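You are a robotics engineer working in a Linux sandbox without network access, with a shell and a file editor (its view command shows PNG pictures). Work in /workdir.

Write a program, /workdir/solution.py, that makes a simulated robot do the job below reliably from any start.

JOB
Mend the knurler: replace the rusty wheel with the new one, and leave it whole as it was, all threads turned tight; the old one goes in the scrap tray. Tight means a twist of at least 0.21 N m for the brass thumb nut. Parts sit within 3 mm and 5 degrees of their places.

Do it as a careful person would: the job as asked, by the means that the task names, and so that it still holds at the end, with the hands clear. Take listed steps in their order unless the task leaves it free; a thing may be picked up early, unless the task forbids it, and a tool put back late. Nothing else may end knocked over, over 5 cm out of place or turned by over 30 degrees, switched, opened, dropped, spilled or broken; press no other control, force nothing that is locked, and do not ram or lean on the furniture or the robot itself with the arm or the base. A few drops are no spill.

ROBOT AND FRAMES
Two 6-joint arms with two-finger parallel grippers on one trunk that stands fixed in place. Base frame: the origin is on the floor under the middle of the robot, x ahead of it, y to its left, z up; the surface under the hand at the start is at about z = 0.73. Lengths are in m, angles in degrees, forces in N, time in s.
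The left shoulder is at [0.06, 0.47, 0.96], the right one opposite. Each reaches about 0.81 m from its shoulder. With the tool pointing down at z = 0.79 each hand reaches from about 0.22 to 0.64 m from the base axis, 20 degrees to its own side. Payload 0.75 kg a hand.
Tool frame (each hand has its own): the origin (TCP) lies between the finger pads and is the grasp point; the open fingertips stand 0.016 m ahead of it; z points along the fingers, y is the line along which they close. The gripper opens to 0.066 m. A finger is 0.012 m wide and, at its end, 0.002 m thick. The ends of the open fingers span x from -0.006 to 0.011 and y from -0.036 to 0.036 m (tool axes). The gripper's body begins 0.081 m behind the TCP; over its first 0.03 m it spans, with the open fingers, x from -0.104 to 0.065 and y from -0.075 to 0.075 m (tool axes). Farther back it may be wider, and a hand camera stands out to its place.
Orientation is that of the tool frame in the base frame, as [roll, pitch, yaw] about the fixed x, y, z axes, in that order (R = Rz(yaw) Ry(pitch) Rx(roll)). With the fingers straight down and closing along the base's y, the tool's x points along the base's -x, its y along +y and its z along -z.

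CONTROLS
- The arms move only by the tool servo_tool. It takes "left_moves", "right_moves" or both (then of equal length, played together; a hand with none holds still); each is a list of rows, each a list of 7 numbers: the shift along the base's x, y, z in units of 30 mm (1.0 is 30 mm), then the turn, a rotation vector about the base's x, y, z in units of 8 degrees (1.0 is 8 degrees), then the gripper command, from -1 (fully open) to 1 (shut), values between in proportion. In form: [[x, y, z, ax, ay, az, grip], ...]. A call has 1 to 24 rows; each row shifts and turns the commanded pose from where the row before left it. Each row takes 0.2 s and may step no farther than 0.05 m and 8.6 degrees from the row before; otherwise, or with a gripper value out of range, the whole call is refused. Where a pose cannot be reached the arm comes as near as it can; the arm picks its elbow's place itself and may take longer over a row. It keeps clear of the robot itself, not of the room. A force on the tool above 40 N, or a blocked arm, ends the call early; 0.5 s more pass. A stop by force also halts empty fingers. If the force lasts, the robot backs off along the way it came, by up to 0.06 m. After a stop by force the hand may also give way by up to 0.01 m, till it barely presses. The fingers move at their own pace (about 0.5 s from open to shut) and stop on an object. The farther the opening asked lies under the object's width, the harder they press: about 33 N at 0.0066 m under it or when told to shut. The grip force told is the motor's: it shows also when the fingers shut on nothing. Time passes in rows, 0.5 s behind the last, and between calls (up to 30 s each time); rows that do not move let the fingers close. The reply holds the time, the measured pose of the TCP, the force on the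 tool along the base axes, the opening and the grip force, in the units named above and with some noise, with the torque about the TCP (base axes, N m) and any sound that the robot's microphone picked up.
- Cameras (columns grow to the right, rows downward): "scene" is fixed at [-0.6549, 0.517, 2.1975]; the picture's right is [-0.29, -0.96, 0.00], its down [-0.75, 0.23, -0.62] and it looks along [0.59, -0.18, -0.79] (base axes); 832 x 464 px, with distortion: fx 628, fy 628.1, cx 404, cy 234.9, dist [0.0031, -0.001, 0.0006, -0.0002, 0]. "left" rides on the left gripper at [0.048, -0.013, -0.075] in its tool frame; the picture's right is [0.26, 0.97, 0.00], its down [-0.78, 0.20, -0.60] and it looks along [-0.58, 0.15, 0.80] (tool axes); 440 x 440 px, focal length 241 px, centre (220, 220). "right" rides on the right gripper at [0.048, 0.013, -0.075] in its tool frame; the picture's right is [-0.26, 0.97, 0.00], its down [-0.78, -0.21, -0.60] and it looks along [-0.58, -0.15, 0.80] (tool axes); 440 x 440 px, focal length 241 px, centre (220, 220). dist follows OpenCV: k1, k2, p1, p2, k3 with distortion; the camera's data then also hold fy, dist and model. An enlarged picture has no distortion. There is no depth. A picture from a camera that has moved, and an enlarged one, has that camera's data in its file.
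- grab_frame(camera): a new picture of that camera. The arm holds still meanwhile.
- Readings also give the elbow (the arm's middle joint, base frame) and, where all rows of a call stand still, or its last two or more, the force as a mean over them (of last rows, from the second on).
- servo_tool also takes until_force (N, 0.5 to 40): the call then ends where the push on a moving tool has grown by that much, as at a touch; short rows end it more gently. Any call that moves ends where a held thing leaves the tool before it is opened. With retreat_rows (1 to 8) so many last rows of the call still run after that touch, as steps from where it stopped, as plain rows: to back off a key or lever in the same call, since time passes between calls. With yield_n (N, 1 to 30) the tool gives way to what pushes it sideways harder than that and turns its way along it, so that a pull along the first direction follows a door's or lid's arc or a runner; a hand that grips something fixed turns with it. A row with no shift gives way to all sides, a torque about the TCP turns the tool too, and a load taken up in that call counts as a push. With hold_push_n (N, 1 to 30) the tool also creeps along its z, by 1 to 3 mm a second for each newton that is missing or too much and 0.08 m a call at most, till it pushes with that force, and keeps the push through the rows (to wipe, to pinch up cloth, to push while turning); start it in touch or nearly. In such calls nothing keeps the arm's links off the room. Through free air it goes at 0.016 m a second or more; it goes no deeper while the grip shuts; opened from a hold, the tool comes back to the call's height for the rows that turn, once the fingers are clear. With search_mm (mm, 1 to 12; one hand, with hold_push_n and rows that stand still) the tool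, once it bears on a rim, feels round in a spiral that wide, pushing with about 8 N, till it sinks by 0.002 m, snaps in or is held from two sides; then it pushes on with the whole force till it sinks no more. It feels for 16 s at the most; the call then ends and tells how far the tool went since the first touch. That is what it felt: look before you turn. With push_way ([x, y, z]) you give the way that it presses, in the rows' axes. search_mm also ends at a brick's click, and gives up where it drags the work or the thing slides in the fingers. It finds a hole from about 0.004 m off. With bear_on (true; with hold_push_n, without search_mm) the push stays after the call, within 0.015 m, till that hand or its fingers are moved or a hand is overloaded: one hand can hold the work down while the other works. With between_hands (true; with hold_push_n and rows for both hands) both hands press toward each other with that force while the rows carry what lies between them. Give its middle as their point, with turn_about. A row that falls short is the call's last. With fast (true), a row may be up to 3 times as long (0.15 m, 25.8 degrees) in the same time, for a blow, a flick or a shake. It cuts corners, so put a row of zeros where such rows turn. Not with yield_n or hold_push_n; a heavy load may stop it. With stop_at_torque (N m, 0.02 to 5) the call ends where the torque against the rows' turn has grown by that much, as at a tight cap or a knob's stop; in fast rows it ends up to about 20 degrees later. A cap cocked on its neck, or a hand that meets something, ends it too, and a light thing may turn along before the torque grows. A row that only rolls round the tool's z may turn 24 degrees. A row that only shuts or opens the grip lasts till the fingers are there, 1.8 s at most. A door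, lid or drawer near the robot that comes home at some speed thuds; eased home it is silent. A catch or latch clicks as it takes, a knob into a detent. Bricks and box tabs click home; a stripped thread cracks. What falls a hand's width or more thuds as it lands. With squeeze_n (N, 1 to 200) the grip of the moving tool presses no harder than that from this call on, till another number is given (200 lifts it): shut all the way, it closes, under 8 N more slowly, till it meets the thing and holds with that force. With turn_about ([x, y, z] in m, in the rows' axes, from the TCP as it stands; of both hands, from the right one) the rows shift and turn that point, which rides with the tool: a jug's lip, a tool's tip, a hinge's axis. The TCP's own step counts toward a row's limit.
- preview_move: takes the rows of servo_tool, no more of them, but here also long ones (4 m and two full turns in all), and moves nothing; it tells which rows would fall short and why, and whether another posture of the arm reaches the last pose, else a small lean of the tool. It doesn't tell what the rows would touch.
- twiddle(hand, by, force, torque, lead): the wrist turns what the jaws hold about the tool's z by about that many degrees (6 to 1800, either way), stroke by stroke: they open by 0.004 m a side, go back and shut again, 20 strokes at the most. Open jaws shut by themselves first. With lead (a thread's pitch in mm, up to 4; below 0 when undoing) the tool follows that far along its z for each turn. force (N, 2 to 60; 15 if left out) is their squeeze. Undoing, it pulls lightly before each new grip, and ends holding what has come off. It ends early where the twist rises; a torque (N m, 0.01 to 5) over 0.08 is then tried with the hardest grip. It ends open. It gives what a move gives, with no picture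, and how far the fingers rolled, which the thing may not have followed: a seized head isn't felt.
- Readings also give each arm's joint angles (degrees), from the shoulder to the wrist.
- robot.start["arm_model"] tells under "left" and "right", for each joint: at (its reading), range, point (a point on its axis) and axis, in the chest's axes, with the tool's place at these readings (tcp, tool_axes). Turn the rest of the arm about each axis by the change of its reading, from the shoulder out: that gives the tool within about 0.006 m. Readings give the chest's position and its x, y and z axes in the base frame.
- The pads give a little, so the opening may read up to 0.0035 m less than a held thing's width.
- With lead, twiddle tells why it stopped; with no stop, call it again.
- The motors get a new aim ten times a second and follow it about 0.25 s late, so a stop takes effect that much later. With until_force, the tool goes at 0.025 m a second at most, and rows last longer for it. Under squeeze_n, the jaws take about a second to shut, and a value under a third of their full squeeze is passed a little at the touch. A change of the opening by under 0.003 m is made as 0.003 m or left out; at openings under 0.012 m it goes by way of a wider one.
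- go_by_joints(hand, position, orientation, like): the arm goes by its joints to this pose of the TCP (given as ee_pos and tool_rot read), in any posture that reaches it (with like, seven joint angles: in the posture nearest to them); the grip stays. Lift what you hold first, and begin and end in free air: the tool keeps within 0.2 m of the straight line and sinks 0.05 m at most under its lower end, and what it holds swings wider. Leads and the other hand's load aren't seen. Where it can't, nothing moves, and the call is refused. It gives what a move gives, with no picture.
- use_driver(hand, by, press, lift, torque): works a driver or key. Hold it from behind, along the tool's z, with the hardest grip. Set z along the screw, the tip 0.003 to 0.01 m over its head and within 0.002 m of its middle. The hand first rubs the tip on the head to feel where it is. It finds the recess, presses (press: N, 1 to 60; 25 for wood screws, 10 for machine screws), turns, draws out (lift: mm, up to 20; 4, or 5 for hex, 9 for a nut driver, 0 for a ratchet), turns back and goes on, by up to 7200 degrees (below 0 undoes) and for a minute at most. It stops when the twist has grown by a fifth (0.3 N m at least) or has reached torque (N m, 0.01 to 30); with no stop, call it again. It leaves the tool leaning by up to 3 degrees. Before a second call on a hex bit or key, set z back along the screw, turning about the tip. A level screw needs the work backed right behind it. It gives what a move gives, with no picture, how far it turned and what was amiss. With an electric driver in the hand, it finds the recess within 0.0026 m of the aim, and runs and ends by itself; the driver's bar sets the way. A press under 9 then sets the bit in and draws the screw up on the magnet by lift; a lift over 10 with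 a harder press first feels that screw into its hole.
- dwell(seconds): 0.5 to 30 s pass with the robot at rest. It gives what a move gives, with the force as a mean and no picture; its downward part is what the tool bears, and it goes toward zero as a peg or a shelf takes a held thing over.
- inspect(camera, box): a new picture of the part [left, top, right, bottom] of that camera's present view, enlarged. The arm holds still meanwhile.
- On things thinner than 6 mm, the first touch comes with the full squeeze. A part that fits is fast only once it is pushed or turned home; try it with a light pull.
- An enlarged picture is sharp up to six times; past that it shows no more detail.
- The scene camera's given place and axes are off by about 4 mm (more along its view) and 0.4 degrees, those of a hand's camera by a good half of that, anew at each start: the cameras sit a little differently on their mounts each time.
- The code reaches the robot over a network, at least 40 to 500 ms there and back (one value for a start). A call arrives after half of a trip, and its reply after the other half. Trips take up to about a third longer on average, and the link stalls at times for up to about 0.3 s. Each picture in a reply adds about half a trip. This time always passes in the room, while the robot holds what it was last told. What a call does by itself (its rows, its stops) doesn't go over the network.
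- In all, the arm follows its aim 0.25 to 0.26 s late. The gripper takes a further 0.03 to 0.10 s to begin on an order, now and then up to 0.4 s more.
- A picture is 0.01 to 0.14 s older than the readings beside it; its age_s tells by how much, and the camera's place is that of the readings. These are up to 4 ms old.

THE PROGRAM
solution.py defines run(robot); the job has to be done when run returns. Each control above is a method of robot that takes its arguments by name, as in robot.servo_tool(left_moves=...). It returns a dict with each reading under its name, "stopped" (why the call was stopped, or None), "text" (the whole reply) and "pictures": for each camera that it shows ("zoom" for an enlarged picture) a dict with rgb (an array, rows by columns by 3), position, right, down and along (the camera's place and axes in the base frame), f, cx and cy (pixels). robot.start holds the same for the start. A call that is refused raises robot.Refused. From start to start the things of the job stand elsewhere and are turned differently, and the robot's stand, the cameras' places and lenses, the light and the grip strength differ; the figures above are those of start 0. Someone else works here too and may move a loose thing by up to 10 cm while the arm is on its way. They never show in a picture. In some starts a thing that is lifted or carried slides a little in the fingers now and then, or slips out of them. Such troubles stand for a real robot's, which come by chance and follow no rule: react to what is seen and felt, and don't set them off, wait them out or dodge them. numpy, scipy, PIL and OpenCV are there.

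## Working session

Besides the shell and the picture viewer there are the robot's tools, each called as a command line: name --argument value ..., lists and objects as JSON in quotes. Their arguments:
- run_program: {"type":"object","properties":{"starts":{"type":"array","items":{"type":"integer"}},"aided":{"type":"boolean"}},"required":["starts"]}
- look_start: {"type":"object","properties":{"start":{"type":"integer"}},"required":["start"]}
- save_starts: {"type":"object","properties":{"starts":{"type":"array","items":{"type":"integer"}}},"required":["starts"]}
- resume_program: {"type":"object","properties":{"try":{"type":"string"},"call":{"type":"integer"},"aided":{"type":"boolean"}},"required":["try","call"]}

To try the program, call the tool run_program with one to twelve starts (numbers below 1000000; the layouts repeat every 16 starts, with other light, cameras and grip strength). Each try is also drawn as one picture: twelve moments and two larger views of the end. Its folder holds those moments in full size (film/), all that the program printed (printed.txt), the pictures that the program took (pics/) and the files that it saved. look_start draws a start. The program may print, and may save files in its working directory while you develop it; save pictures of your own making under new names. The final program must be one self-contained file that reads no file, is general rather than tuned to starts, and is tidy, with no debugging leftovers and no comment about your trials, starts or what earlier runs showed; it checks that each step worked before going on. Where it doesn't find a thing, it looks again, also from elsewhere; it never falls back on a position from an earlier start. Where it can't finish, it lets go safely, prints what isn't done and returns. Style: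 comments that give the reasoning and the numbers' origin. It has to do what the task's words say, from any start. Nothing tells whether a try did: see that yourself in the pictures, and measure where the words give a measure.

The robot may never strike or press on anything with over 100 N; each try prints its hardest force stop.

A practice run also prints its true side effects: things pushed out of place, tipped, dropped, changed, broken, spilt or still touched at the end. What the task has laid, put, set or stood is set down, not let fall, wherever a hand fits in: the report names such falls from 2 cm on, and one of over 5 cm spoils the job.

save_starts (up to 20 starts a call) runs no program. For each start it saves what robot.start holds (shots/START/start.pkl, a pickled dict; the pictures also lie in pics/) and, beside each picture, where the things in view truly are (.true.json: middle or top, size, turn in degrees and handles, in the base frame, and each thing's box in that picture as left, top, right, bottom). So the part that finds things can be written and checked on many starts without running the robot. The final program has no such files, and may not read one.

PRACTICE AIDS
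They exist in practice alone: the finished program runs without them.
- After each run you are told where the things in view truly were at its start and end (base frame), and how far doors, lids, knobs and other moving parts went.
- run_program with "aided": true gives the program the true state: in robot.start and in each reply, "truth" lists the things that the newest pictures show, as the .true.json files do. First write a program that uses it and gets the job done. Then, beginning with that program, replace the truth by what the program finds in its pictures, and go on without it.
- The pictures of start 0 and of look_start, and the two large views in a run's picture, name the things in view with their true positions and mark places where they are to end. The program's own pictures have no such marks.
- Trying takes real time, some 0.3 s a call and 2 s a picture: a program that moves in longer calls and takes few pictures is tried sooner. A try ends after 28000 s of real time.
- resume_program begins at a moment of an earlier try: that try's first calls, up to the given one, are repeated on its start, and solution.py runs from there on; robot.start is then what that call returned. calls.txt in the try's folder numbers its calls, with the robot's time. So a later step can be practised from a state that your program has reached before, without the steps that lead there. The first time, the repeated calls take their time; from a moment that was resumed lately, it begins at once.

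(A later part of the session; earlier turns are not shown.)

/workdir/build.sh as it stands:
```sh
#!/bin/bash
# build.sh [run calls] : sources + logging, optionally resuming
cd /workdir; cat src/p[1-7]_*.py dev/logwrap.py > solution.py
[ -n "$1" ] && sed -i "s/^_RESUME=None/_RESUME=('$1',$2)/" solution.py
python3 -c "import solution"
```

```bash
cd /workdir && cat src/p5_bench.py src/p6_plan.py
```

```text
# ---------------------------------------------------------------- what is where

# The part of the table that the hands can reach, in cells.
CELL = 2 * MM
GRID = np.stack(np.meshgrid(np.arange(0.1, 0.8, CELL), np.arange(-0.6, 0.6, CELL), TABLE, indexing="ij"), -1)[:, :, 0]


def cells_of(points):
    index = np.clip(np.round((points - GRID[0, 0])[..., :2] / CELL), 0, np.array(GRID.shape[:2]) - 1).astype(int)
    return index[..., 0], index[..., 1]


def depth_in(region):
    """How deep each cell lies inside the region."""
    return cv2.distanceTransform(region.astype(np.uint8), cv2.DIST_L2, 5) * CELL


def likely_places(view, shape, base):
    """Level poses, base over the table, where a patch of the shape's colour and outline shows."""
    pixels = view.pixels(GRID + UP * (base + shape.height))
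    suits = (shape.looks(against_wood(view, pixels)) * view.shows(pixels)).astype(np.float32)
    span = np.arange(-45, 46) * CELL
    patch = np.stack(np.meshgrid(span, span, shape.height / 2, indexing="ij"), -1)[:, :, 0]
    yaws, scores = [0.0] if shape.body.round else np.arange(-90, 90, 6) * DEG, []
    for yaw in yaws:
        outside = distance(shape.body, patch @ turn(UP * yaw))
        face, border = outside < -2 * MM, abs(outside - 6 * MM) < 3 * MM
        scores.append(cv2.filter2D(suits, -1, face / face.sum() - border / border.sum()))
    scores, best = np.max(scores, 0), np.argmax(scores, 0)
    for _ in range(3):
        cell = np.unravel_index(scores.argmax(), scores.shape)
        if scores[cell] < 0.3:
            return
        yield level(GRID[cell] + UP * base, yaws[best[cell]])
        scores[norm(GRID - GRID[cell], axis=-1) < 2 * shape.body.half[0]] = 0


class Bench:
    """The knurler, the things round it and the bare table between them."""

    def __init__(self):
        self.nuts = [Thing("a thumb nut", Nut(), (x, 0, NUT_SEAT)) for x in STUDS]
        self.bridge = Thing("the bridge", Bridge(), UP * BRIDGE_SEAT)
        self.old = Thing("the rusty wheel", RustyWheel(), UP * WHEEL_SEAT)
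        self.new = Thing("the new wheel", Wheel(), UP * WHEEL_SEAT)
        self.tray = Thing("the scrap tray", Tray())
        self.things = [*self.nuts, self.bridge, self.old, self.new, self.tray]
        self.frame = None
        # Per cell: 1 bare wood, -1 something else, 0 not seen.
        self.ground = np.zeros(GRID.shape[:2], np.int8)
        self.bare = self.clutter = np.zeros(GRID.shape[:2])

    def seat_of(self, thing):
        return self.frame @ pose_of(thing.seat)

    def knurler(self, but=None):
        return Knurler((thing.shape, thing.seat) for thing in self.things if thing.seated and thing is not but)

    def loose(self, but=None):
        return [(thing.shape, thing.pose) for thing in self.things
                if thing.place is not None and not thing.seated and thing is not but]

    def all_but(self, thing=None):
        return [(self.knurler(thing), self.frame), *self.loose(thing)]

    def corners(self):
        return carry(self.frame, rim_of(box(0.1, 0.045, 0, 0.08)))

    # -- the knurler as the yardstick

    def discover(self, view):
        """Find the knurler by its bridge. The leaflet shows it too, but those edges do not fit."""
        for place in likely_places(view, self.bridge.shape, BRIDGE_SEAT):
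            self.frame = raised(place, -BRIDGE_SEAT)
            for thing in (*self.nuts, self.bridge, self.old):
                thing.rests(self.seat_of(thing), seated=True)
            if self.fix(view, rough=True):
                self.anchor([view])
                return True
        return False

    def fix(self, view, rough=False):
        """The knurler is fixed and level, so where it seems to be tells the hand's error. Puts the
        view and its hand right, and tells whether that worked. A rough fix allows for the 2 to 6
        degrees by which a hand is off before its first one."""
        shape, blockers = self.knurler(), self.loose()
        tool = (view.pose @ inverse(view.hand.camera))[:3, 3]
        if rough:
            starts = [slide(view, shape, turned(self.frame, yaw * DEG), 45 * MM, blockers) for yaw in (-6, 0, 6)]
            doubt, reach = spread(20, 8, 4, 6), 7 * MM
        else:
            starts = [self.frame, slide(view, shape, self.frame, 15 * MM, blockers)]
            doubt, reach = spread(4, 1.5, 0.5, 0.5), 4 * MM
        found = max((fit([view], shape, self.frame, doubt, start, tool, blockers, reach) for start in starts),
                    key=lambda found: found.count)
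        good = found.share > 0.33 and found.count > 50 and found.sigma[:3].max() < 3 * MM
        if good:
            view.pose = self.frame @ inverse(found.pose) @ view.pose
            view.hand.learn(view)
        note('fix', view.hand.side, rough, good, found.share, found.count, 'err', mmdeg(view.hand.error), 'sig', mmdeg(found.sigma))
        return good

    def anchor(self, views):
        """Shift and turn the knurler's frame so that the hands' errors in these views are least."""
        true = [view.pose @ inverse(view.hand.camera) for view in views]
        read = [view.read for view in views]
        here, there = (np.array([complex(*pose[:2, 3]) for pose in poses]) for poses in (true, read))
        yaws = np.array([gap(*pair)[5] for pair in zip(read, true)])
        # Readings are off by about 3 mm and 3 degrees: that weighs the places against the yaws.
        yaw = np.angle((there - there.mean()) @ np.conj(here - here.mean()) / (3 * MM) ** 2
                       + np.exp(1j * yaws).sum() / (3 * DEG) ** 2)
        shift = there.mean() - here.mean() * np.exp(1j * yaw)
        change = level([shift.real, shift.imag, 0], yaw)
        self.frame = change @ self.frame
        for thing in self.things:
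            if thing.place is not None:
                thing.place = change @ thing.place
        for view in views:
            view.pose = change @ view.pose
            view.hand.learn(view)
        note('anchor', self.frame[:2, 3] / MM, yaw_of(self.frame) / DEG, [mmdeg(view.hand.error) for view in views])

    # -- the things

    def close_up(self, hand, shape, pose, margin):
        return hand.look(carry(pose, rim_of(shape.body._replace(half=shape.body.half + [margin, margin, 0]))))

    def check(self, hand, thing, guess, doubt=spread(8, 4, 0.7, 6)):
        """Look closely whether the thing lies about at the guess, and if so note just where."""
        shape, blockers = thing.shape, self.all_but(thing)
        view = self.close_up(hand, shape, guess, 15 * MM)
        found = fit([view], shape, guess, doubt, slide(view, shape, guess, 15 * MM, blockers), None, blockers, 3 * MM)
        note('check', thing.name, found.share, found.count, mmdeg(gap(found.pose, guess)), 'sig', mmdeg(found.sigma))
        good = found.share > (0.33 if thing is self.tray else 0.4) and found.count > 30
        if good:
            thing.rests(found.pose)
        return good

    def find(self, view, thing, bases=(0.0,)):
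        """Seek the thing in the view that a hand has just taken, lying at one of these heights."""
        shape = thing.shape
        twins = [carry(other.pose, rim_of(shape.body)) for other in self.things
                 if other is not thing and other.place is not None and type(other.shape) is type(shape)]
        for base in bases:
            for place in likely_places(view.without(twins), shape, base):
                # Of a long thing's two like ends, keep the one that was nearer.
                about = thing.place is not None and abs(gap(place, thing.pose)[5]) > np.pi / 2
                if self.check(view.hand, thing, turned(place, np.pi * about)):
                    return True
        return False

    def check_held(self, thing):
        """Measure how the thing lies in the fingers. They centre it and square it to themselves, but
        it can slide along the pads and swivel between them."""
        hand, shape = thing.hand, thing.shape
        view = self.close_up(hand, shape, thing.pose, 6 * MM).placed(hand.camera)
        doubt = np.r_[np.array([3, 0.4, 2]) * MM, np.array([0.5, 3, 0.5]) * DEG]
        found = fit([view], shape, thing.place, doubt, slide(view, shape, thing.place, 6 * MM),
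                    np.array([0, 0, 10 * MM]), reach=2 * MM)
        note('held', thing.name, found.share, found.count, mmdeg(gap(found.pose, thing.place)), 'sig', mmdeg(found.sigma), 'at', found.pose[:3, 3] / MM)
        if found.share > 0.3:
            thing.held(hand, found.pose)

    # -- the room between them

    def chart(self, view):
        """Note which cells the view shows as bare wood."""
        solids = [(solid, self.frame) for solid in self.knurler().solids]
        solids += [(shape.body, pose) for shape, pose in self.loose()]
        view = view.without(carry(pose, rim_of(solid._replace(half=solid.half + 3 * MM))) for solid, pose in solids)
        pixels = view.pixels(GRID)
        seen = against_wood(view, pixels)
        # Shade may darken the wood a good deal; cardboard has its colour but is lighter.
        wood = (abs(seen.red) < 0.1) & (abs(seen.blue) < 0.11) & (seen.light > -1) & (seen.light < 0.45)
        wood = cv2.medianBlur(wood.astype(np.uint8), 5)
        shown = view.shows(pixels) & (norm(GRID - view.pose[:3, 3], axis=-1) < 0.6)
        self.ground[shown] = np.where(wood, 1, -1)[shown]
        self.bare = depth_in(self.ground == 1)
        # An unseen cell is taken to be like the nearest seen one.
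        cluttered = depth_in(self.ground != -1) < depth_in(self.ground != 1)
        self.clutter = depth_in(cluttered) - depth_in(~cluttered)

    def gaps(self, points, but=None):
        """For each known solid, how near each set of points comes to it."""
        gaps = [distance(solid, carry(inverse(pose), points)) for shape, pose in self.all_but(but)
                for solid in shape.solids]
        return np.min(gaps + [distance(DECK, points)], -1)

    def gap_to_clutter(self, points):
        """Whatever else stands there is taken to rise from its foot as the leaflet does, at 54 degrees."""
        return ((points[..., 2] - TABLE) * np.cos(54 * DEG) - self.clutter[cells_of(points)] * np.sin(54 * DEG)).min(-1)


# ---------------------------------------------------------------- which hand, and how

# The tool's height between places: what it holds then passes 20 mm over the thumb nuts.
TRAVEL = TABLE + 0.12
# The tool leans outward where it could not reach upright.
LEANS = np.array([0, 3, 6, 9, 12, 16, 20, 24]) * DEG
# The fingers open 7 mm a side round a part.
OPENING = 14 * MM
# The wrist rolls 170 degrees either way.
STROKE = 160 * DEG

# The thing's pose in the tool, and its poses (turned as is handiest) where it is taken and put.
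Leg = namedtuple("Leg", "cost hand grasp take put")


def grasp_of(shape, lean):
    """The shape's pose in the tool's frame. The pads' last 12 mm hold it."""
    height = shape.low + 6 * MM * np.cos(lean) + 4 * MM * np.sin(lean)
    return inverse(pointing(UP * height, 0, lean) @ pose_of([-shape.pad, 0, 6 * MM - FINGERTIP]))


def half_stroke(lean):
    """A leaning wrist rolls askew to the nut, which the pads take up only over a short stroke."""
    return STROKE if lean < 4.5 * DEG else 60 * DEG


def at_travel(pose):
    return raised(pose, TRAVEL - pose[2, 3])


def least_spare(hand, pose):
    return min(hand.to_spare(pose), hand.to_spare(at_travel(pose)))


class Planner:
    def __init__(self, bench, hands):
        self.bench, self.hands = bench, hands
        # The spot that is kept free for the bridge, which needs the most room.
        self.berth = None

    def stances(self, thing, place, grasp, hands):
        """The thing's poses at this place that are all the same to it, and what each costs each hand."""
        yaws = np.arange(0, 360, 15) * DEG if thing.shape.body.round else [yaw_of(place)]
        poses = [level(place[:3, 3], yaw) for yaw in yaws]
        tools = [pose @ inverse(grasp) for pose in poses]
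        outline = Gripper(thing.shape.width + OPENING).outline()
        points = np.array([carry(tool, outline) for tool in tools])
        gaps = self.bench.gaps(points, thing)
        # 12 mm of room is ample. Known solids rule a stance out; guessed clutter only counts against it.
        tight = np.clip(12 * MM - np.vstack([gaps, self.bench.gap_to_clutter(points)]), 0, 30 * MM)
        cramped = ((tight / (4 * MM)) ** 2).sum(0) + np.where(gaps.min(0) < -1 * MM, np.inf, 0)
        costs = []
        for hand in hands:
            spare = np.array([least_spare(hand, tool) for tool in tools])
            roll = np.array([abs(wrapped(yaw_of(tool) + np.pi - hand.outward(tool[:3, 3]))) for tool in tools])
            # Once the thing is held there is no better choice left, so less reach in hand will do.
            able = (spare > (8 if thing.hand is None else 3) * MM) & (roll < 160 * DEG)
            # The nearer the arm is to straight, the less finely it moves.
            stretched = np.exp(-spare / (40 * MM)) + 3 * np.exp(-spare / (12 * MM))
            costs.append(np.where(able, cramped + stretched + 0.3 * roll, np.inf))
        return poses, costs

    def leg(self, thing, places, leans=LEANS):
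        """The best way for one hand to take the thing to one of the places, or None."""
        shape, best = thing.shape, Leg(np.inf, None, None, None, None)
        if thing.hand is not None:
            hands, grasps = [thing.hand], [(0.0, thing.place)]
        else:
            ends = [0.0] if shape.body.round else [0.0, np.pi]
            hands, grasps = self.hands, [(lean, turned(grasp_of(shape, lean), end)) for lean in leans for end in ends]
        for lean, grasp in grasps:
            takes, taking = self.stances(thing, thing.pose, grasp, hands) if thing.hand is None else ([None], [[0.0]])
            for place in places:
                puts, putting = self.stances(thing, place, grasp, hands)
                for hand, take, put in zip(hands, taking, putting):
                    cost = lean / (4 * DEG) + min(take) + min(put)
                    if cost < best.cost:
                        best = Leg(cost, hand, grasp, takes[np.argmin(take)], puts[np.argmin(put)])
            if best.cost < lean / (4 * DEG):
                break
        return best if best.hand is not None else None

    def room_at(self, thing, middles, yaw):
        """How much bare table there is round the thing if it lies at each of these points."""
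        feet = np.vstack([rim_of(thing.shape.body)[:16], np.zeros(3)]) @ turn(UP * yaw).T + middles[:, None]
        room = np.minimum(self.bench.bare[cells_of(feet)].min(1), self.bench.gaps(feet, thing).min(0))
        if self.berth is not None and thing is not self.bench.bridge:
            room = np.minimum(room, distance(Bridge.body, carry(inverse(self.berth), feet)).min(1))
        return room

    def spots(self, thing, hands):
        """A few places on the bare table: roomy, near the thing, and within reach of all these hands."""
        bench = self.bench
        middles = GRID[::5, ::5][bench.bare[::5, ::5] > 20 * MM]
        worth = -0.1 * norm((middles - thing.pose[:3, 3])[:, :2], axis=1)
        # Within 110 mm of the deck the gripper's body would be in the way.
        worth -= np.maximum(110 * MM - distance(DECK, middles), 0)
        for hand in hands:
            worth -= np.maximum(20 * MM - hand.to_spare(pointing(UP * (TRAVEL - TABLE), 0), middles), 0)
        yaws = [0.0] if thing.shape.body.round else yaw_of(bench.frame) + np.arange(-90, 91, 30) * DEG
        rooms = np.array([self.room_at(thing, middles, yaw) for yaw in yaws]).reshape(len(yaws), -1)
        worth = np.where(rooms > 12 * MM, worth + np.minimum(rooms, 35 * MM), -np.inf)
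        places = []
        while len(places) < 6 and np.isfinite(worth).any():
            way, spot = np.unravel_index(worth.argmax(), worth.shape)
            places.append(level(middles[spot], yaws[way]))
            worth[:, norm(middles - middles[spot], axis=1) < 25 * MM] = -np.inf
        return places

    def nearest_hand(self, point):
        return max(self.hands, key=lambda hand: hand.to_spare(pointing(point, 0)))

    def at_stud(self, nut):
        """The hand, and its pose in the middle of a stroke, for turning this nut on its seat."""
        seat = self.bench.seat_of(nut)[:3, 3]
        hand = self.nearest_hand(seat)
        for lean in LEANS:
            pose = level(seat, hand.outward(seat)) @ inverse(grasp_of(nut.shape, lean))
            if least_spare(hand, pose) > (8 if lean else 15) * MM:
                return hand, pose, lean
        raise Trouble("a thumb nut is out of reach")

    def vantage(self, hand, point, yaw, away):
        """A pose from which the point shows clear of the fingers, 15 degrees ahead of the camera."""
        back = pose_of([np.tan(15 * DEG) * (away + 75 * MM) - 48 * MM, 0, -away])
        poses = [pointing(point, yaw, lean * DEG) @ back for lean in range(0, 16, 5)]
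        poses += [pointing(point, hand.outward(point), lean * DEG) @ back for lean in range(10, 46, 5)]
        return next((pose for pose in poses if hand.to_spare(pose) > 20 * MM), None)
```

```bash
cd /workdir && cat src/p7_job.py
```

```text
# ---------------------------------------------------------------- the job

class Job:
    def __init__(self, robot):
        link = Link(robot)
        self.hands = [Hand(link, side) for side in ("left", "right")]
        self.hand = self.hands[0]
        self.bench = Bench()
        self.planner = Planner(self.bench, self.hands)

    # -- getting about

    def come_up(self, hand, **options):
        if hand.pose[2, 3] < TRAVEL - 8 * MM:
            hand.go(at_travel(hand.pose), **options)
        hand.regain_aim()

    def travel(self, hand, goal, **options):
        """Up, across at a height that clears everything on the table, and down."""
        miss = hand.off(goal)
        if norm(miss[:2]) > 15 * MM or norm(miss[3:]) > 20 * DEG:
            self.come_up(hand)
            if goal[2, 3] < TRAVEL - 8 * MM:
                hand.go(at_travel(goal), **options)
        hand.go(goal, **options)

    def use(self, hand):
        """Only one hand at a time fits over the work."""
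        if hand is not self.hand and norm(self.hand.off(self.hand.home)[:3]) > 30 * MM:
            self.travel(self.hand, self.hand.home, pace=45 * MM)
        self.hand = hand

    # -- looking

    def overview(self, point, yaw, hand=None, away=0.31):
        """A whole picture from high over this point, or None if the hand cannot get there."""
        hand = hand or self.planner.nearest_hand(point)
        pose = self.planner.vantage(hand, point, yaw, away)
        if pose is None:
            return None
        self.use(hand)
        self.travel(hand, pose, pace=45 * MM)
        if not hand.calibrated:
            hand.balance()
            hand.calibrate()
        return hand.look()

    def ahead(self):
        """The yaw that looks across the knurler, away from the robot."""
        return wrapped(yaw_of(self.bench.frame) + np.pi / 2, np.pi)

    def survey(self):
        """Find the knurler, the new wheel, the tray and the bare table."""
        bench = self.bench
        for x, y in ((0.42, 0.1), (0.42, -0.12), (0.34, 0.28), (0.34, -0.28), (0.32, 0.0), (0.54, 0.1), (0.54, -0.1)):
            view = self.overview(np.array([x, y, TABLE]), 0)
            if view and bench.discover(view):
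                break
        else:
            raise Trouble("the knurler was not found")
        views = [view]
        ends = [carry(bench.frame, [x, 0, 0]) for x in (-0.11, 0.11)]
        for end in sorted(ends, key=lambda end: self.planner.nearest_hand(end) is not self.hand):
            view = self.overview(end, self.ahead())
            if view and bench.fix(view, rough=True):
                views.append(view)
                for thing in (bench.new, bench.tray):
                    if thing.place is None:
                        bench.find(view, thing)
        bench.anchor(views)
        for thing in (bench.new, bench.tray):
            if thing.place is None:
                self.search(thing)
            note('found', thing.name, thing.pose[:3, 3] / MM, yaw_of(thing.pose) / DEG)
        for view in views:
            bench.chart(view)

    def search(self, thing, bases=(0.0,)):
        """Seek a thing from several sides, first where it was last."""
        bench = self.bench
        middle = bench.frame[:3, 3] if thing.place is None else np.r_[thing.pose[:2, 3], TABLE]
        carrier = self.hand if any(other.hand for other in bench.things) else None
        for along, across in ((0, 0), (0.07, 0), (-0.1, 0), (0, 0.14), (0, -0.14), (-0.1, 0.2), (-0.1, -0.2)):
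            view = self.overview(carry(level(middle, self.ahead()), [along, across, 0]), self.ahead(), carrier)
            if view:
                bench.fix(view, rough=True)
                if view.hand.fixed and (thing.place is not None and bench.check(view.hand, thing, thing.pose)
                                        or bench.find(view, thing, bases)):
                    bench.chart(view)
                    return
        raise Trouble(f"{thing.name} was not found")

    def introduce(self, hand):
        """Measure a hand's error from well above the knurler."""
        for away, aside in ((0.22, 0), (0.3, 30 * DEG), (0.3, -30 * DEG)):
            view = self.overview(self.bench.frame[:3, 3], self.ahead() + aside, hand, away)
            if view and self.bench.fix(view, rough=True):
                return
        raise Trouble(f"the {hand.side} hand's camera did not make out the knurler")

    def take_bearings(self, hand, goal, **options):
        """The hand's error changes with its posture, so measure it near the goal: from the spot
        round about where the fingers and their load hide least of the knurler."""
        bench = self.bench

        def worth(pose):
            load = [(thing.shape, pose @ thing.place) for thing in bench.things if thing.hand]
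            edges = visible_edges(hand.would_see(pose), bench.knurler(), bench.frame, load)
            seen = sum(np.sqrt(edge.weight * len(points)) for edge, points, _, _ in edges)
            return seen - norm(gap(pose, goal)[:2]) / (8 * MM) - 100 * (hand.to_spare(pose) < 4 * MM)

        shifts = [pose_of([x * MM, y * MM, 0]) for x in (-35, 0, 35) for y in (-35, 0, 35)]
        pose = max((at_travel(goal @ shift) for shift in shifts), key=worth)
        self.use(hand)
        for _ in range(2):
            self.travel(hand, pose, **options)
            view = hand.look(bench.corners())
            if bench.fix(view) or bench.fix(view, rough=True):
                return
            self.introduce(hand)
        raise Trouble("the knurler could not be made out from near")

    # -- taking and laying

    def holds(self, hand, thing):
        """The pads give, so the opening may read 3.5 mm less than the thing is wide."""
        return -3.5 * MM < hand.width - thing.shape.width < 2.5 * MM

    def on_pegs(self, thing):
        return thing.seat is not None and norm(gap(thing.pose, self.bench.seat_of(thing))[:2]) < 4 * MM

    def pick(self, thing, leg):
        hand, shape, take = leg.hand, thing.shape, leg.take
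        opening = shape.width + OPENING
        if self.on_pegs(thing):
            self.take_bearings(hand, take @ inverse(leg.grasp), width=opening)
        else:
            self.use(hand)
            self.travel(hand, raised(take @ inverse(leg.grasp), shape.height + 20 * MM), width=opening)
            expected = thing.pose
            if not self.bench.check(hand, thing, expected):
                raise Setback(f"{thing.name} is no longer where it was")
            moved = gap(thing.pose, expected)
            take = level(thing.pose[:3, 3], yaw_of(take) + moved[5] * (not shape.body.round))
        goal = take @ inverse(leg.grasp)
        self.travel(hand, raised(goal, 7 * MM))
        hand.settle(goal, leg.grasp[:3, 3], 1.2 * MM, min(0.65 * shape.low, 2.5 * MM), (5 if shape.body.round else 1) * DEG)
        actual = inverse(hand.pose) @ take
        hand.set_width(0)
        note('grip', thing.name, hand.side, hand.width, mmdeg(gap(actual, leg.grasp)), hand.reading('grasp_force'))
        if not self.holds(hand, thing):
            raise Setback(f"the fingers missed {thing.name}")
        thing.held(hand, nudged(leg.grasp, gap(actual, leg.grasp) * [1, 0, 1, 0, 1, 0]))
        hand.go(at_travel(hand.pose), pace=10 * MM)
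        note('lifted', hand.width, mmdeg(hand.off(at_travel(goal))), hand.reading('wrist_force'))
        if not self.holds(hand, thing):
            raise Setback(f"{thing.name} did not come along")

    def press(self, thing, force, depth=0.0, **options):
        thing.hand.press(force, depth, **options)
        if not self.holds(thing.hand, thing):
            raise Setback(f"{thing.name} has left the fingers")

    def let_go(self, thing, pose):
        hand = self.hand
        thing.rests(pose)
        hand.set_width(thing.shape.width + OPENING)
        self.come_up(hand, pace=15 * MM)

    def set_down(self, thing, place):
        """Away from the knurler a hand may be 8 mm off in height, so the thing is lowered by touch."""
        hand = thing.hand
        self.bench.check_held(thing)
        self.travel(hand, raised(place @ inverse(thing.place), 14 * MM))
        self.press(thing, 4, 24 * MM)
        miss = gap(thing.pose, place)
        note('down', thing.name, mmdeg(miss))
        if miss[2] > 12 * MM:
            raise Setback(f"something is under {thing.name}")
        self.let_go(thing, nudged(place, miss * [1, 1, 0, 0, 0, 1]))

    def park(self, thing, place):
        hand, bench = thing.hand, self.bench
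        self.travel(hand, at_travel(place @ inverse(thing.place)))
        bench.chart(hand.look())
        if self.planner.room_at(thing, place[None, :3, 3], yaw_of(place))[0] < 6 * MM:
            raise Setback("the spot is no longer free")
        self.set_down(thing, place)

    def scrap(self, thing, place):
        hand, tray = thing.hand, self.bench.tray
        self.travel(hand, at_travel(place @ inverse(thing.place)))
        expected = tray.pose
        if not self.bench.check(hand, tray, expected):
            self.search(tray)
        if norm(gap(tray.pose, expected)[:2]) > 15 * MM:
            raise Setback("the tray has been moved")
        self.set_down(thing, nudged(place, gap(tray.pose, expected) * [1, 1, 0, 0, 0, 1]))

    def line_up(self, thing, place):
        """Bring the part over its pegs and lower it 4 mm past their tops."""
        hand, shape = thing.hand, thing.shape
        entry = raised(place, shape.entry - thing.seat[2])
        self.take_bearings(hand, entry @ inverse(thing.place))
        self.bench.check_held(thing)
        goal, point = entry @ inverse(thing.place), thing.place[:3, 3]
        self.travel(hand, raised(goal, 12 * MM))
        # If enough of the knurler shows from here, this is the better measure. The arm may sway as a
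        # picture is taken, so one that moves the part by much is checked by another.
        for _ in range(3):
            before = thing.pose
            self.bench.fix(hand.look(self.bench.corners()))
            note('close', mmdeg(gap(thing.pose, before)))
            if norm(gap(thing.pose, before)[:2]) < 1.5 * MM:
                break
        ok = hand.settle(raised(goal, 3 * MM), point, 0.6 * MM, 1.5 * MM, (5 if shape.body.round else 0.4) * DEG, 8)
        note('lined', ok, mmdeg(gap(thing.pose, entry)))
        if norm(gap(thing.pose, entry)[:2]) > 3 * MM:
            raise Setback(f"{thing.name} could not be lined up")
        hand.creep(raised(goal, -4 * MM), point)
        note('peck', mmdeg(gap(thing.pose, entry)), hand.reading('wrist_force'))

    def mount(self, thing, place):
        """Slip a wheel or the bridge over its pegs. Where it lands on them or sticks half way, the
        hand feels round for the holes."""
        self.line_up(thing, place)
        self.press(thing, 12, gap(thing.pose, place)[2])
        for searches in range(4):
            miss = gap(thing.pose, place)
            note('sink', mmdeg(miss))
            if norm(miss[:2]) > 7 * MM or miss[2] > 3 * MM and searches == 3:
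                raise Setback(f"{thing.name} did not go down its pegs")
            if miss[2] <= 3 * MM:
                break
            self.press(thing, 12, search_mm=5)
        self.let_go(thing, place)
        self.confirm(thing)

    def confirm(self, thing):
        """See that the part sits in its place, well within the 3 mm and 5 degrees that are allowed."""
        bench, hand = self.bench, self.hand
        seat = bench.seat_of(thing)
        for yaw, away in ((yaw_of(hand.pose) + np.pi, 0.08), (self.ahead(), 0.14)):
            view = self.overview(seat[:3, 3] + UP * thing.shape.height, yaw, hand, away)
            if (view and bench.fix(view) and bench.check(hand, thing, seat, spread(1, 3, 2, 2))
                    and norm(gap(thing.pose, seat)[:3]) < 2.5 * MM and tilt_of(thing.pose) < 4 * DEG):
                return thing.rests(seat, seated=True)
        raise Setback(f"{thing.name} does not sit in its place")

    def bring(self, thing, places, lay, leans=LEANS):
        """Take the thing to one of the places and lay it there. Where no one hand reaches both ends
        at one of these leans, it is first put where both hands reach."""
        planner = self.planner
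        for _ in range(5):
            leg = planner.leg(thing, places, leans)
            halfway = None if leg else planner.leg(thing, planner.spots(thing, self.hands))
            leg = halfway or leg or planner.leg(thing, places)
            if leg is None:
                break
            note('leg', thing.name, leg.hand.side, leg.cost, 'lean', tilt_of(leg.grasp @ pointing((0, 0, 0), 0)) / DEG, not halfway, 'take', None if leg.take is None else yaw_of(leg.take) / DEG, 'put', carry(inverse(self.bench.frame), leg.put[:3, 3]) / MM, yaw_of(leg.put) / DEG)
            if not leg.hand.fixed:
                self.introduce(leg.hand)
                continue
            if thing.hand is None:
                self.pick(thing, leg)
            if not halfway:
                return lay(thing, leg.put)
            self.park(thing, leg.put)
            leans = LEANS
        raise Trouble(f"there is no way to move {thing.name}")

    def spots_for(self, thing):
        return self.planner.spots(thing, [thing.hand or self.planner.nearest_hand(thing.pose[:3, 3])])

    def set_aside(self, thing):
        self.bring(thing, self.spots_for(thing), self.park)

    def throw_out(self, thing):
        self.bring(thing, [raised(self.bench.tray.pose, Tray.floor)], self.scrap)

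    def put_in(self, thing):
        """A thing that is still held from a failed attempt may have shifted, so it is taken afresh. At
        a lean of over 9 degrees it would hide most of the knurler from the camera."""
        if thing.hand:
            self.set_aside(thing)
        self.bring(thing, [self.bench.seat_of(thing)], self.mount, LEANS[LEANS < 10 * DEG])

    # -- the thumb nuts

    def go_to_stud(self, nut, height):
        """Go round the nut, which is this high over its seat. Gives the hand, its pose for the seated
        nut in the middle of a stroke, and half a stroke."""
        hand = self.planner.nearest_hand(nut.pose[:3, 3])
        if not hand.fixed:
            self.introduce(hand)
        hand, middle, lean = self.planner.at_stud(nut)
        self.take_bearings(hand, middle, width=nut.shape.width + OPENING)
        self.travel(hand, raised(middle, height + 3 * MM))
        nut.rests(raised(self.bench.seat_of(nut), height))
        return hand, middle, half_stroke(lean)

    def grip_nut(self, nut, hand, middle, start):
        """Open, roll the wrist to start, and shut round the nut again."""
        hand.roll(start - hand.rolled, width=nut.shape.width + OPENING)
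        before = mmdeg(hand.off(turned(middle, -start)))
        hand.settle(turned(middle, -start), (0, 0, 0), 1.5 * MM, 2.3 * MM, np.pi)
        note('regrip', before, mmdeg(hand.off(turned(middle, -start))))
        hand.set_width(0)
        if not self.holds(hand, nut):
            raise Setback("the fingers missed a thumb nut")

    def unscrew(self, nut):
        """Turn half a turn past the thread's end, and on for as long as a light pull finds it fast.
        A nut that was left part way may be loose already, so it is tried at once."""
        seat = self.bench.seat_of(nut)
        turns = np.clip(gap(nut.pose, seat)[2], 0, THREAD) / PITCH
        trials = [0.0] * (not nut.seated) + [THREAD / PITCH + more for more in (0.5, 2, 4, 7)]
        hand, middle, half = self.go_to_stud(nut, turns * PITCH)
        for enough in trials:
            while turns < enough:
                self.grip_nut(nut, hand, raised(middle, min(turns * PITCH, THREAD)), -half)
                hand.roll(2 * half)
                note('stroke', hand.width, hand.rolled / DEG)
                turns += half / np.pi
            height = min(turns * PITCH, THREAD)
            self.grip_nut(nut, hand, raised(middle, height), 0)
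            nut.rests(raised(seat, height))
            grasp = inverse(hand.pose) @ level(nut.pose[:3, 3], yaw_of(hand.pose) + np.pi)
            if hand.gives() and self.holds(hand, nut):
                return nut.held(hand, pose_of([0, -grasp[1, 3], 0]) @ grasp)
        raise Trouble("a thumb nut does not come off")

    def start_nut(self, nut, place):
        """Press the nut lightly on its stud and turn it, and see that a light pull finds it fast."""
        hand = nut.hand
        self.line_up(nut, place)
        hand.roll(max(-half_stroke(tilt_of(hand.pose @ pointing((0, 0, 0), 0))), -STROKE - hand.rolled))
        note('started', mmdeg(gap(nut.pose, place)), hand.reading('wrist_force'))
        if hand.gives():
            raise Setback("a thumb nut did not catch its thread")
        self.let_go(nut, raised(self.bench.seat_of(nut), THREAD))

    def tighten(self, nut):
        """Run the nut down till the twist rises or the thread is used up, then pull it tight."""
        hand, middle, half = self.go_to_stud(nut, THREAD)
        left = THREAD / PITCH
        while left > -3:
            left -= half / np.pi
            self.grip_nut(nut, hand, raised(middle, max(left * PITCH, 0)), half)
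            # A stop takes 0.25 s, so the last turn and a half go slowly.
            met = hand.roll(-2 * half, turning=(22 if left > 1.5 else 8) * DEG, stop_at_torque=0.12)
            note('stroke', met, left, hand.width, hand.rolled / DEG)
            if (met or left < -0.5) and self.wring(nut, hand, middle):
                return self.let_go(nut, self.bench.seat_of(nut))
        raise Setback("a thumb nut does not get tight")

    def wring(self, nut, hand, middle):
        """Tells whether a slow turn meets a twist well over what is asked. The stop counts from the
        call's start, so a new grip first unloads the wrist. The twist grows by 0.018 N m a degree;
        fingers of usual strength slip at 0.4 N m, and for weaker ones there is a second, lower aim."""
        note('met', hand.rolled / DEG)
        for torque in (TIGHT + 0.09, TIGHT + 0.02):
            self.grip_nut(nut, hand, middle, 18 * DEG)
            was = hand.rolled
            if hand.roll(-34 * DEG, turning=1.5 * DEG, stop_at_torque=torque):
                note('wrung', torque, (hand.rolled - was) / DEG)
                return True
        return False

    # -- the whole job

    def persist(self, step, thing):
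        """Do a step; after a setback, sort things out and begin it anew."""
        for attempt in range(6):
            try:
                if attempt:
                    self.recover(thing)
                return step(thing)
            except Setback as setback:
                print(f"Trying again: {setback}")
                note('SETBACK', setback)
        raise Trouble(f"too much went wrong with {thing.name}")

    def recover(self, thing):
        """Come up, and if the thing is not in the hand, find where it is."""
        hand = self.hand
        if thing.hand is None or not self.holds(hand, thing):
            thing.rests(thing.pose)
            hand.set_width(thing.shape.width + OPENING)
        self.come_up(hand)
        if thing.hand is None:
            self.search(thing, (0.0, 14 * MM, thing.seat[2]))

    def take_off(self, nut):
        if nut.hand is None and self.on_pegs(nut):
            self.unscrew(nut)
        self.set_aside(nut)

    def screw_on(self, nut):
        """A nut that is found on its stud after a setback may sit askew, so it comes off first."""
        if nut.hand is None and self.on_pegs(nut):
            self.unscrew(nut)
        if nut.hand:
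            self.set_aside(nut)
        self.bring(nut, [self.bench.seat_of(nut)], self.start_nut)
        self.tighten(nut)
        self.confirm(nut)

    def prepare(self):
        bench = self.bench
        for hand in self.hands:
            hand.go_by_joints(hand.home)
        self.survey()
        self.planner.berth = next(iter(self.spots_for(bench.bridge)), None)
        bench.nuts.sort(key=lambda nut: self.planner.nearest_hand(nut.pose[:3, 3]) is not self.hand)

    def mend(self):
        """Work through the steps; self.to_do keeps those that are left."""
        bench = self.bench
        self.to_do = [
            ("find the parts", self.prepare),
            ("take off the first thumb nut", lambda: self.persist(self.take_off, bench.nuts[0])),
            ("take off the second thumb nut", lambda: self.persist(self.take_off, bench.nuts[1])),
            ("lift off the bridge", lambda: self.persist(self.set_aside, bench.bridge)),
            ("lay the rusty wheel in the tray", lambda: self.persist(self.throw_out, bench.old)),
            ("put in the new wheel", lambda: self.persist(self.put_in, bench.new)),
            ("put back the bridge", lambda: self.persist(self.put_in, bench.bridge)),
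            ("screw on the first thumb nut", lambda: self.persist(self.screw_on, bench.nuts[0])),
            ("screw on the second thumb nut", lambda: self.persist(self.screw_on, bench.nuts[1])),
        ]
        while self.to_do:
            self.to_do[0][1]()
            del self.to_do[0]

    def withdraw(self):
        """Lay down whatever is held, and take the hand away."""
        hand = self.hand
        for thing in self.bench.things:
            if thing.hand is not None and self.holds(hand, thing):
                try:
                    self.set_aside(thing)
                except (Setback, Trouble):
                    with suppress(Setback):
                        hand.rise(TABLE - thing.pose[2, 3] - 3 * MM, pace=6 * MM, until_force=12)
        hand.set_width(hand.width + OPENING)
        self.travel(hand, hand.home)


def run(robot):
    job = Job(robot)
    try:
        job.mend()
    except (Setback, Trouble, robot.Refused) as trouble:
        note('GAVE UP', trouble)
        print(f"Stopped, because {trouble}. Not done: {', '.join(name for name, _ in job.to_do)}.")
    with suppress(Setback, robot.Refused):
        job.withdraw()
```

```bash
cd /workdir && cat dev/ed.py dev/logwrap.py t40.py dev/drop.py nv.sh t33.py t21.py pk.py; ls runs | tail -5
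```

```text
def sub(f,a,b):
    f={'1':'src/p1_geo.py','2':'src/p2_edges.py','3':'src/p3_shapes.py','4':'src/p4_hand.py','5':'src/p5_bench.py','6':'src/p6_plan.py','7':'src/p7_job.py'}.get(str(f),f)
    s=open(f).read(); assert s.count(a)==1,(f,a,s.count(a)); open(f,'w').write(s.replace(a,b))
def between(f,a,b,new):
    f={'1':'src/p1_geo.py','2':'src/p2_edges.py','3':'src/p3_shapes.py','4':'src/p4_hand.py','5':'src/p5_bench.py','6':'src/p6_plan.py','7':'src/p7_job.py'}.get(str(f),f)
    s=open(f).read(); assert s.count(a)==1,(f,a,s.count(a)); i=s.index(a); j=s.index(b,i+len(a)); open(f,'w').write(s[:i]+new+s[j:])


# ---- development logging
import pickle as _pickle, traceback as _tb, time as _time, os as _os
from PIL import Image as _Image
def mmdeg(v): return np.r_[v[:3]/MM,v[3:]/DEG]
_RESUME=None
class _Rec:
    def __init__(s,robot):
        s._r=robot; s.start=robot.start; s.Refused=robot.Refused; s.log=[]; s.old=[]; s.live=not hasattr(type(robot),'replay')
        if _RESUME and s.live:
            s.start,old=_pickle.load(open(f'/workdir/runs/{_RESUME[0]}/log.pkl','rb')); s.old=old[:_RESUME[1]]
    def __getattr__(s,n):
        def f(**k):
            if len(s.log)<len(s.old):
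                m,kk,r=s.old[len(s.log)]; assert m==n,(len(s.log),m,n); s.log.append((m,kk,r))
                if 'refused' in r: raise s.Refused(r['refused'])
                return {**r,'pictures':{a:{**b,'rgb':cv2.imdecode(b['png'],1)} for a,b in r.get('pictures',{}).items()}}
            try: r=getattr(s._r,n)(**k)
            except s.Refused as e:
                s.log.append((n,k,{'refused':str(e)})); note('REFUSED',str(e)[:200]); raise
            s.log.append((n,k,{**r,'pictures':{a:{**{x:y for x,y in b.items() if x!='rgb'},'png':cv2.imencode('.png',b['rgb'])[1] if s.live else None} for a,b in r.get('pictures',{}).items()}})); return r
        return f
_NOTES=[]; _REC=[None]
def note(*a):
    with np.printoptions(precision=2,suppress=True,linewidth=200):
        _NOTES.append('[%d] '%(len(_REC[0].log) if _REC[0] else 0)+' '.join(('%.4g'%x if isinstance(x,float) else str(x)) for x in a))
_run=run
def run(robot):
    t0=_time.time()
    rec=_REC[0]=_Rec(robot)
    try: _run(rec)
    except Exception:
        note(_tb.format_exc()); print(_tb.format_exc()[-400:])
    finally:
        note('real %.0f s'%(_time.time()-t0),'cpu %.0f'%_time.process_time(),'clock',[r.get('clock') for n,k,r in rec.log][-1:])
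        if rec.live:
            _pickle.dump((rec.start,rec.log),open('log.pkl','wb')); open('notes.txt','w').write('\n'.join(_NOTES)+'\n')
exec(open('dev/h2.py').read())
def cases():
    for d in pickle.load(open('drops.pkl','rb')):
        b=Bench(); b.frame=d['frame']
        for t,(n,p,s) in zip(b.things,d['things']): t.rests(p,s)
        d['thing']=min((t for t in b.things if t.name==d['name']),key=lambda t:norm(t.pose[:2,3]-d['centre'][:2])); d['bench']=b
        V=[]
        for x in d['views']:
            w=View.__new__(View); w.__dict__.update(x); V.append(w)
        d['V']=V; yield d
if __name__=='__main__' and len(sys.argv)>1:
    ims=[]
    for d in cases():
        th=d['thing']; top=d['centre']+UP*th.shape.height/2
        out=[]
        for v in d['V'][:2]:
            ring=top+0.7*min(th.shape.body.half[:2])*np.array([[np.cos(a),np.sin(a),0] for a in np.arange(12)*np.pi/6])
            out.append(np.median(np.array(against_wood(v,v.pixels(ring)[None])),axis=(1,2)))
        print(d['run'][-2:],d['call'],d['name'][-6:],d['tilt'],*out)

# ---- experiment: how do dropped parts come to rest?
def run(robot):
    job=Job(robot); b=job.bench; link=job.hand.link; rng=np.random.default_rng(int(abs(robot.start['left_ee_pos'][0])*1e4))
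    job.prepare()
    T=[t for t in link.call('grab_frame',camera='scene')['truth']+robot.start['truth'] if t['name']=='yellow bridge'][0]
    KT=level([*T['centre'][:2],TABLE],yaw_of(b.frame)+wrapped(T['yaw']*DEG-yaw_of(b.frame),np.pi)); M=b.frame@inverse(KT)
    for n in b.nuts: job.persist(job.take_off,n)
    job.persist(job.set_aside,b.bridge)
    def truth(thing,cam=None):
        key={'the bridge':'yellow bridge','the new wheel':'new wheel'}.get(thing.name,'brass thumb nut')
        L=[t for t in (link.state.get('truth') or []) if t['name']==key and 'centre' in t]
        if key[0]=='b':
            other=[n for n in b.nuts if n is not thing][0]
            L=[t for t in L if norm(carry(M,t['centre'])[:2]-other.pose[:2,3])>0.012]
        return L[0] if L else None
    dead=set(); odd={}
    for k in range(30):
        thing=[b.nuts[0],b.new,b.nuts[1],b.bridge,b.nuts[0],b.nuts[1]][k%6]
        if id(thing) in dead: continue
        try:
            seat=b.seat_of(thing)
            leg=job.planner.leg(thing,[seat]) or job.planner.leg(thing,job.planner.spots(thing,job.hands))
            if leg is None: note('DEAD noleg',thing.name); dead.add(id(thing)); continue
            h=leg.hand
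            if not h.fixed: job.introduce(h)
            job.use(h); goal=leg.take@inverse(leg.grasp)
            job.travel(h,raised(goal,40*MM),width=64*MM); job.travel(h,raised(goal,8*MM)); h.settle(raised(goal,2*MM),leg.grasp[:3,3],1.5*MM,2*MM,3*DEG)
            h.set_width(0); w=h.width
            if w<5*MM: note('DEAD missed',thing.name); dead.add(id(thing)); h.set_width(50*MM); job.come_up(h); continue
            h.go(at_travel(h.pose),pace=10*MM)
            end=at_travel(leg.put@inverse(leg.grasp)); j=h.joints
            rows=h.rows_for(h.arm.solve(h.as_read(end),j)-j,30*MM,8*DEG)[:24]
            at=int(rng.integers(0,max(1,len(rows)-(2 if rng.random()<.7 else 0))))
            for r in rows[at:]: r[6]=float(np.clip(1-2*(w+6*MM)/h.OPEN,-1,1))
            h.grip=rows[-1][6]
            link.call('servo_tool',**{h.side+'_moves':rows}); h.guess_aim(0.0); h.regain_aim(); link.call('dwell',seconds=1.5)
            t=truth(thing)
            if t is None:
                for cam in ('scene',h.side):
                    link.call('grab_frame',camera=cam); t=t or truth(thing)
            if t is None: note('DEAD unseen',thing.name); dead.add(id(thing)); continue
            c=carry(M,t['centre']); rel=carry(inverse(b.frame),c)/MM
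            note('DROP',thing.name.split()[-1],'was',odd.get(id(thing),0),'w %.0f'%(w/MM),'tilt',t['tilt'],'foot %.0f'%((t['foot_top_z'][0]-TABLE)/MM),'at',np.round(rel),'yaw',t['yaw'])
            odd[id(thing)]=t['tilt']
            thing.rests(level(c-UP*thing.shape.height/2,t['yaw']*DEG+yaw_of(M)))
            if c[2]<0.7: dead.add(id(thing)); continue
            if t['tilt']>4 or t['foot_top_z'][0]>TABLE+.002:
                for away in (.2,.09):
                    v=job.overview(np.r_[c[:2],TABLE],job.ahead(),None,away)
                    if v and away>.1: b.fix(v,rough=True)
                if v: b.close_up(v.hand,thing.shape,thing.pose,15*MM); note('PIC',thing.name,t['tilt'],carry(M,t['centre'])/MM)
        except (Setback,Trouble) as e:
            note('SETBACK',e); dead.add(id(thing)); job.hand.set_width(60*MM); job.come_up(job.hand)
#!/bin/bash
# nv.sh run [from to] [exclude]
sed 's/  */ /g; s/ sig \[.*\]$//; s/\[ /[/g' runs/$1*/notes.txt | awk -v a=${2:-0} -v b=${3:-99999} '{n=substr($1,2)+0; if(n>=a&&n<=b)print}' | grep -v "${4:-^$}" | cut -c1-160
import pickle,sys,glob,numpy as np
run,a,b,key=sys.argv[1],int(sys.argv[2]),int(sys.argv[3]),sys.argv[4]
st,log=pickle.load(open(f'runs/{run}/log.pkl','rb'))
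for i in range(a-1,b):
    n,k,r=log[i]
    side='left' if 'left_moves' in k or k.get('camera')=='left' else 'right'
    T=[(np.round(np.array(t['centre'])*1000).tolist(),t['yaw'],t.get('tilt')) for t in r.get('truth',[]) if key in t['name'] and 'centre' in t]
    print(i+1,n[:5],len(k.get(side+'_moves',[])),r.get('clock'),np.round(np.array(r[side+'_ee_pos'])*1000),r[side+'_width'],T,(r['stopped'] or '')[:40], [l for l in r['text'].split('\n') if 'sound' in l or 'thud' in l])
exec(open('dev/h2.py').read())
run=sys.argv[1]; calls=[int(c) for c in sys.argv[4:]]
job,V=replay(run,max(calls)+1)
ims=[]
for c in calls:
    v=V[c]; b=v.bench
    kn=Knurler([(s,carry(inverse(b.frame),p[:3,3])) for n,s,p,se,h in v.things if se])
    loose=[(s,p) for n,s,p,se,h in v.things if not se]
    ims.append(overlay(v,[(kn,b.frame)]+loose,float(sys.argv[3]),loose))
save(ims,int(sys.argv[2]))
import sys; exec(open('/workdir/dev/h2.py').read())
# pk.py run cols scale call...
log=load(sys.argv[1])[1]; ims=[]
for c in sys.argv[4:]:
    im=rgb_of(list(log[int(c)-1][2]['pictures'].values())[0]); im=cv2.resize(im,None,fx=float(sys.argv[3]),fy=float(sys.argv[3]),interpolation=cv2.INTER_AREA if float(sys.argv[3])<1 else cv2.INTER_CUBIC)
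    cv2.putText(im,c,(3,14),0,.5,(255,255,0),1); ims.append(im)
save(ims,int(sys.argv[2]))
026_start66
026_start67
026_start68
026_start69
026_start72
```

```bash
cd /workdir && ./build.sh && echo ok && rm -rf old/src_027 && cp -r src old/src_027
```

```text
ok
```

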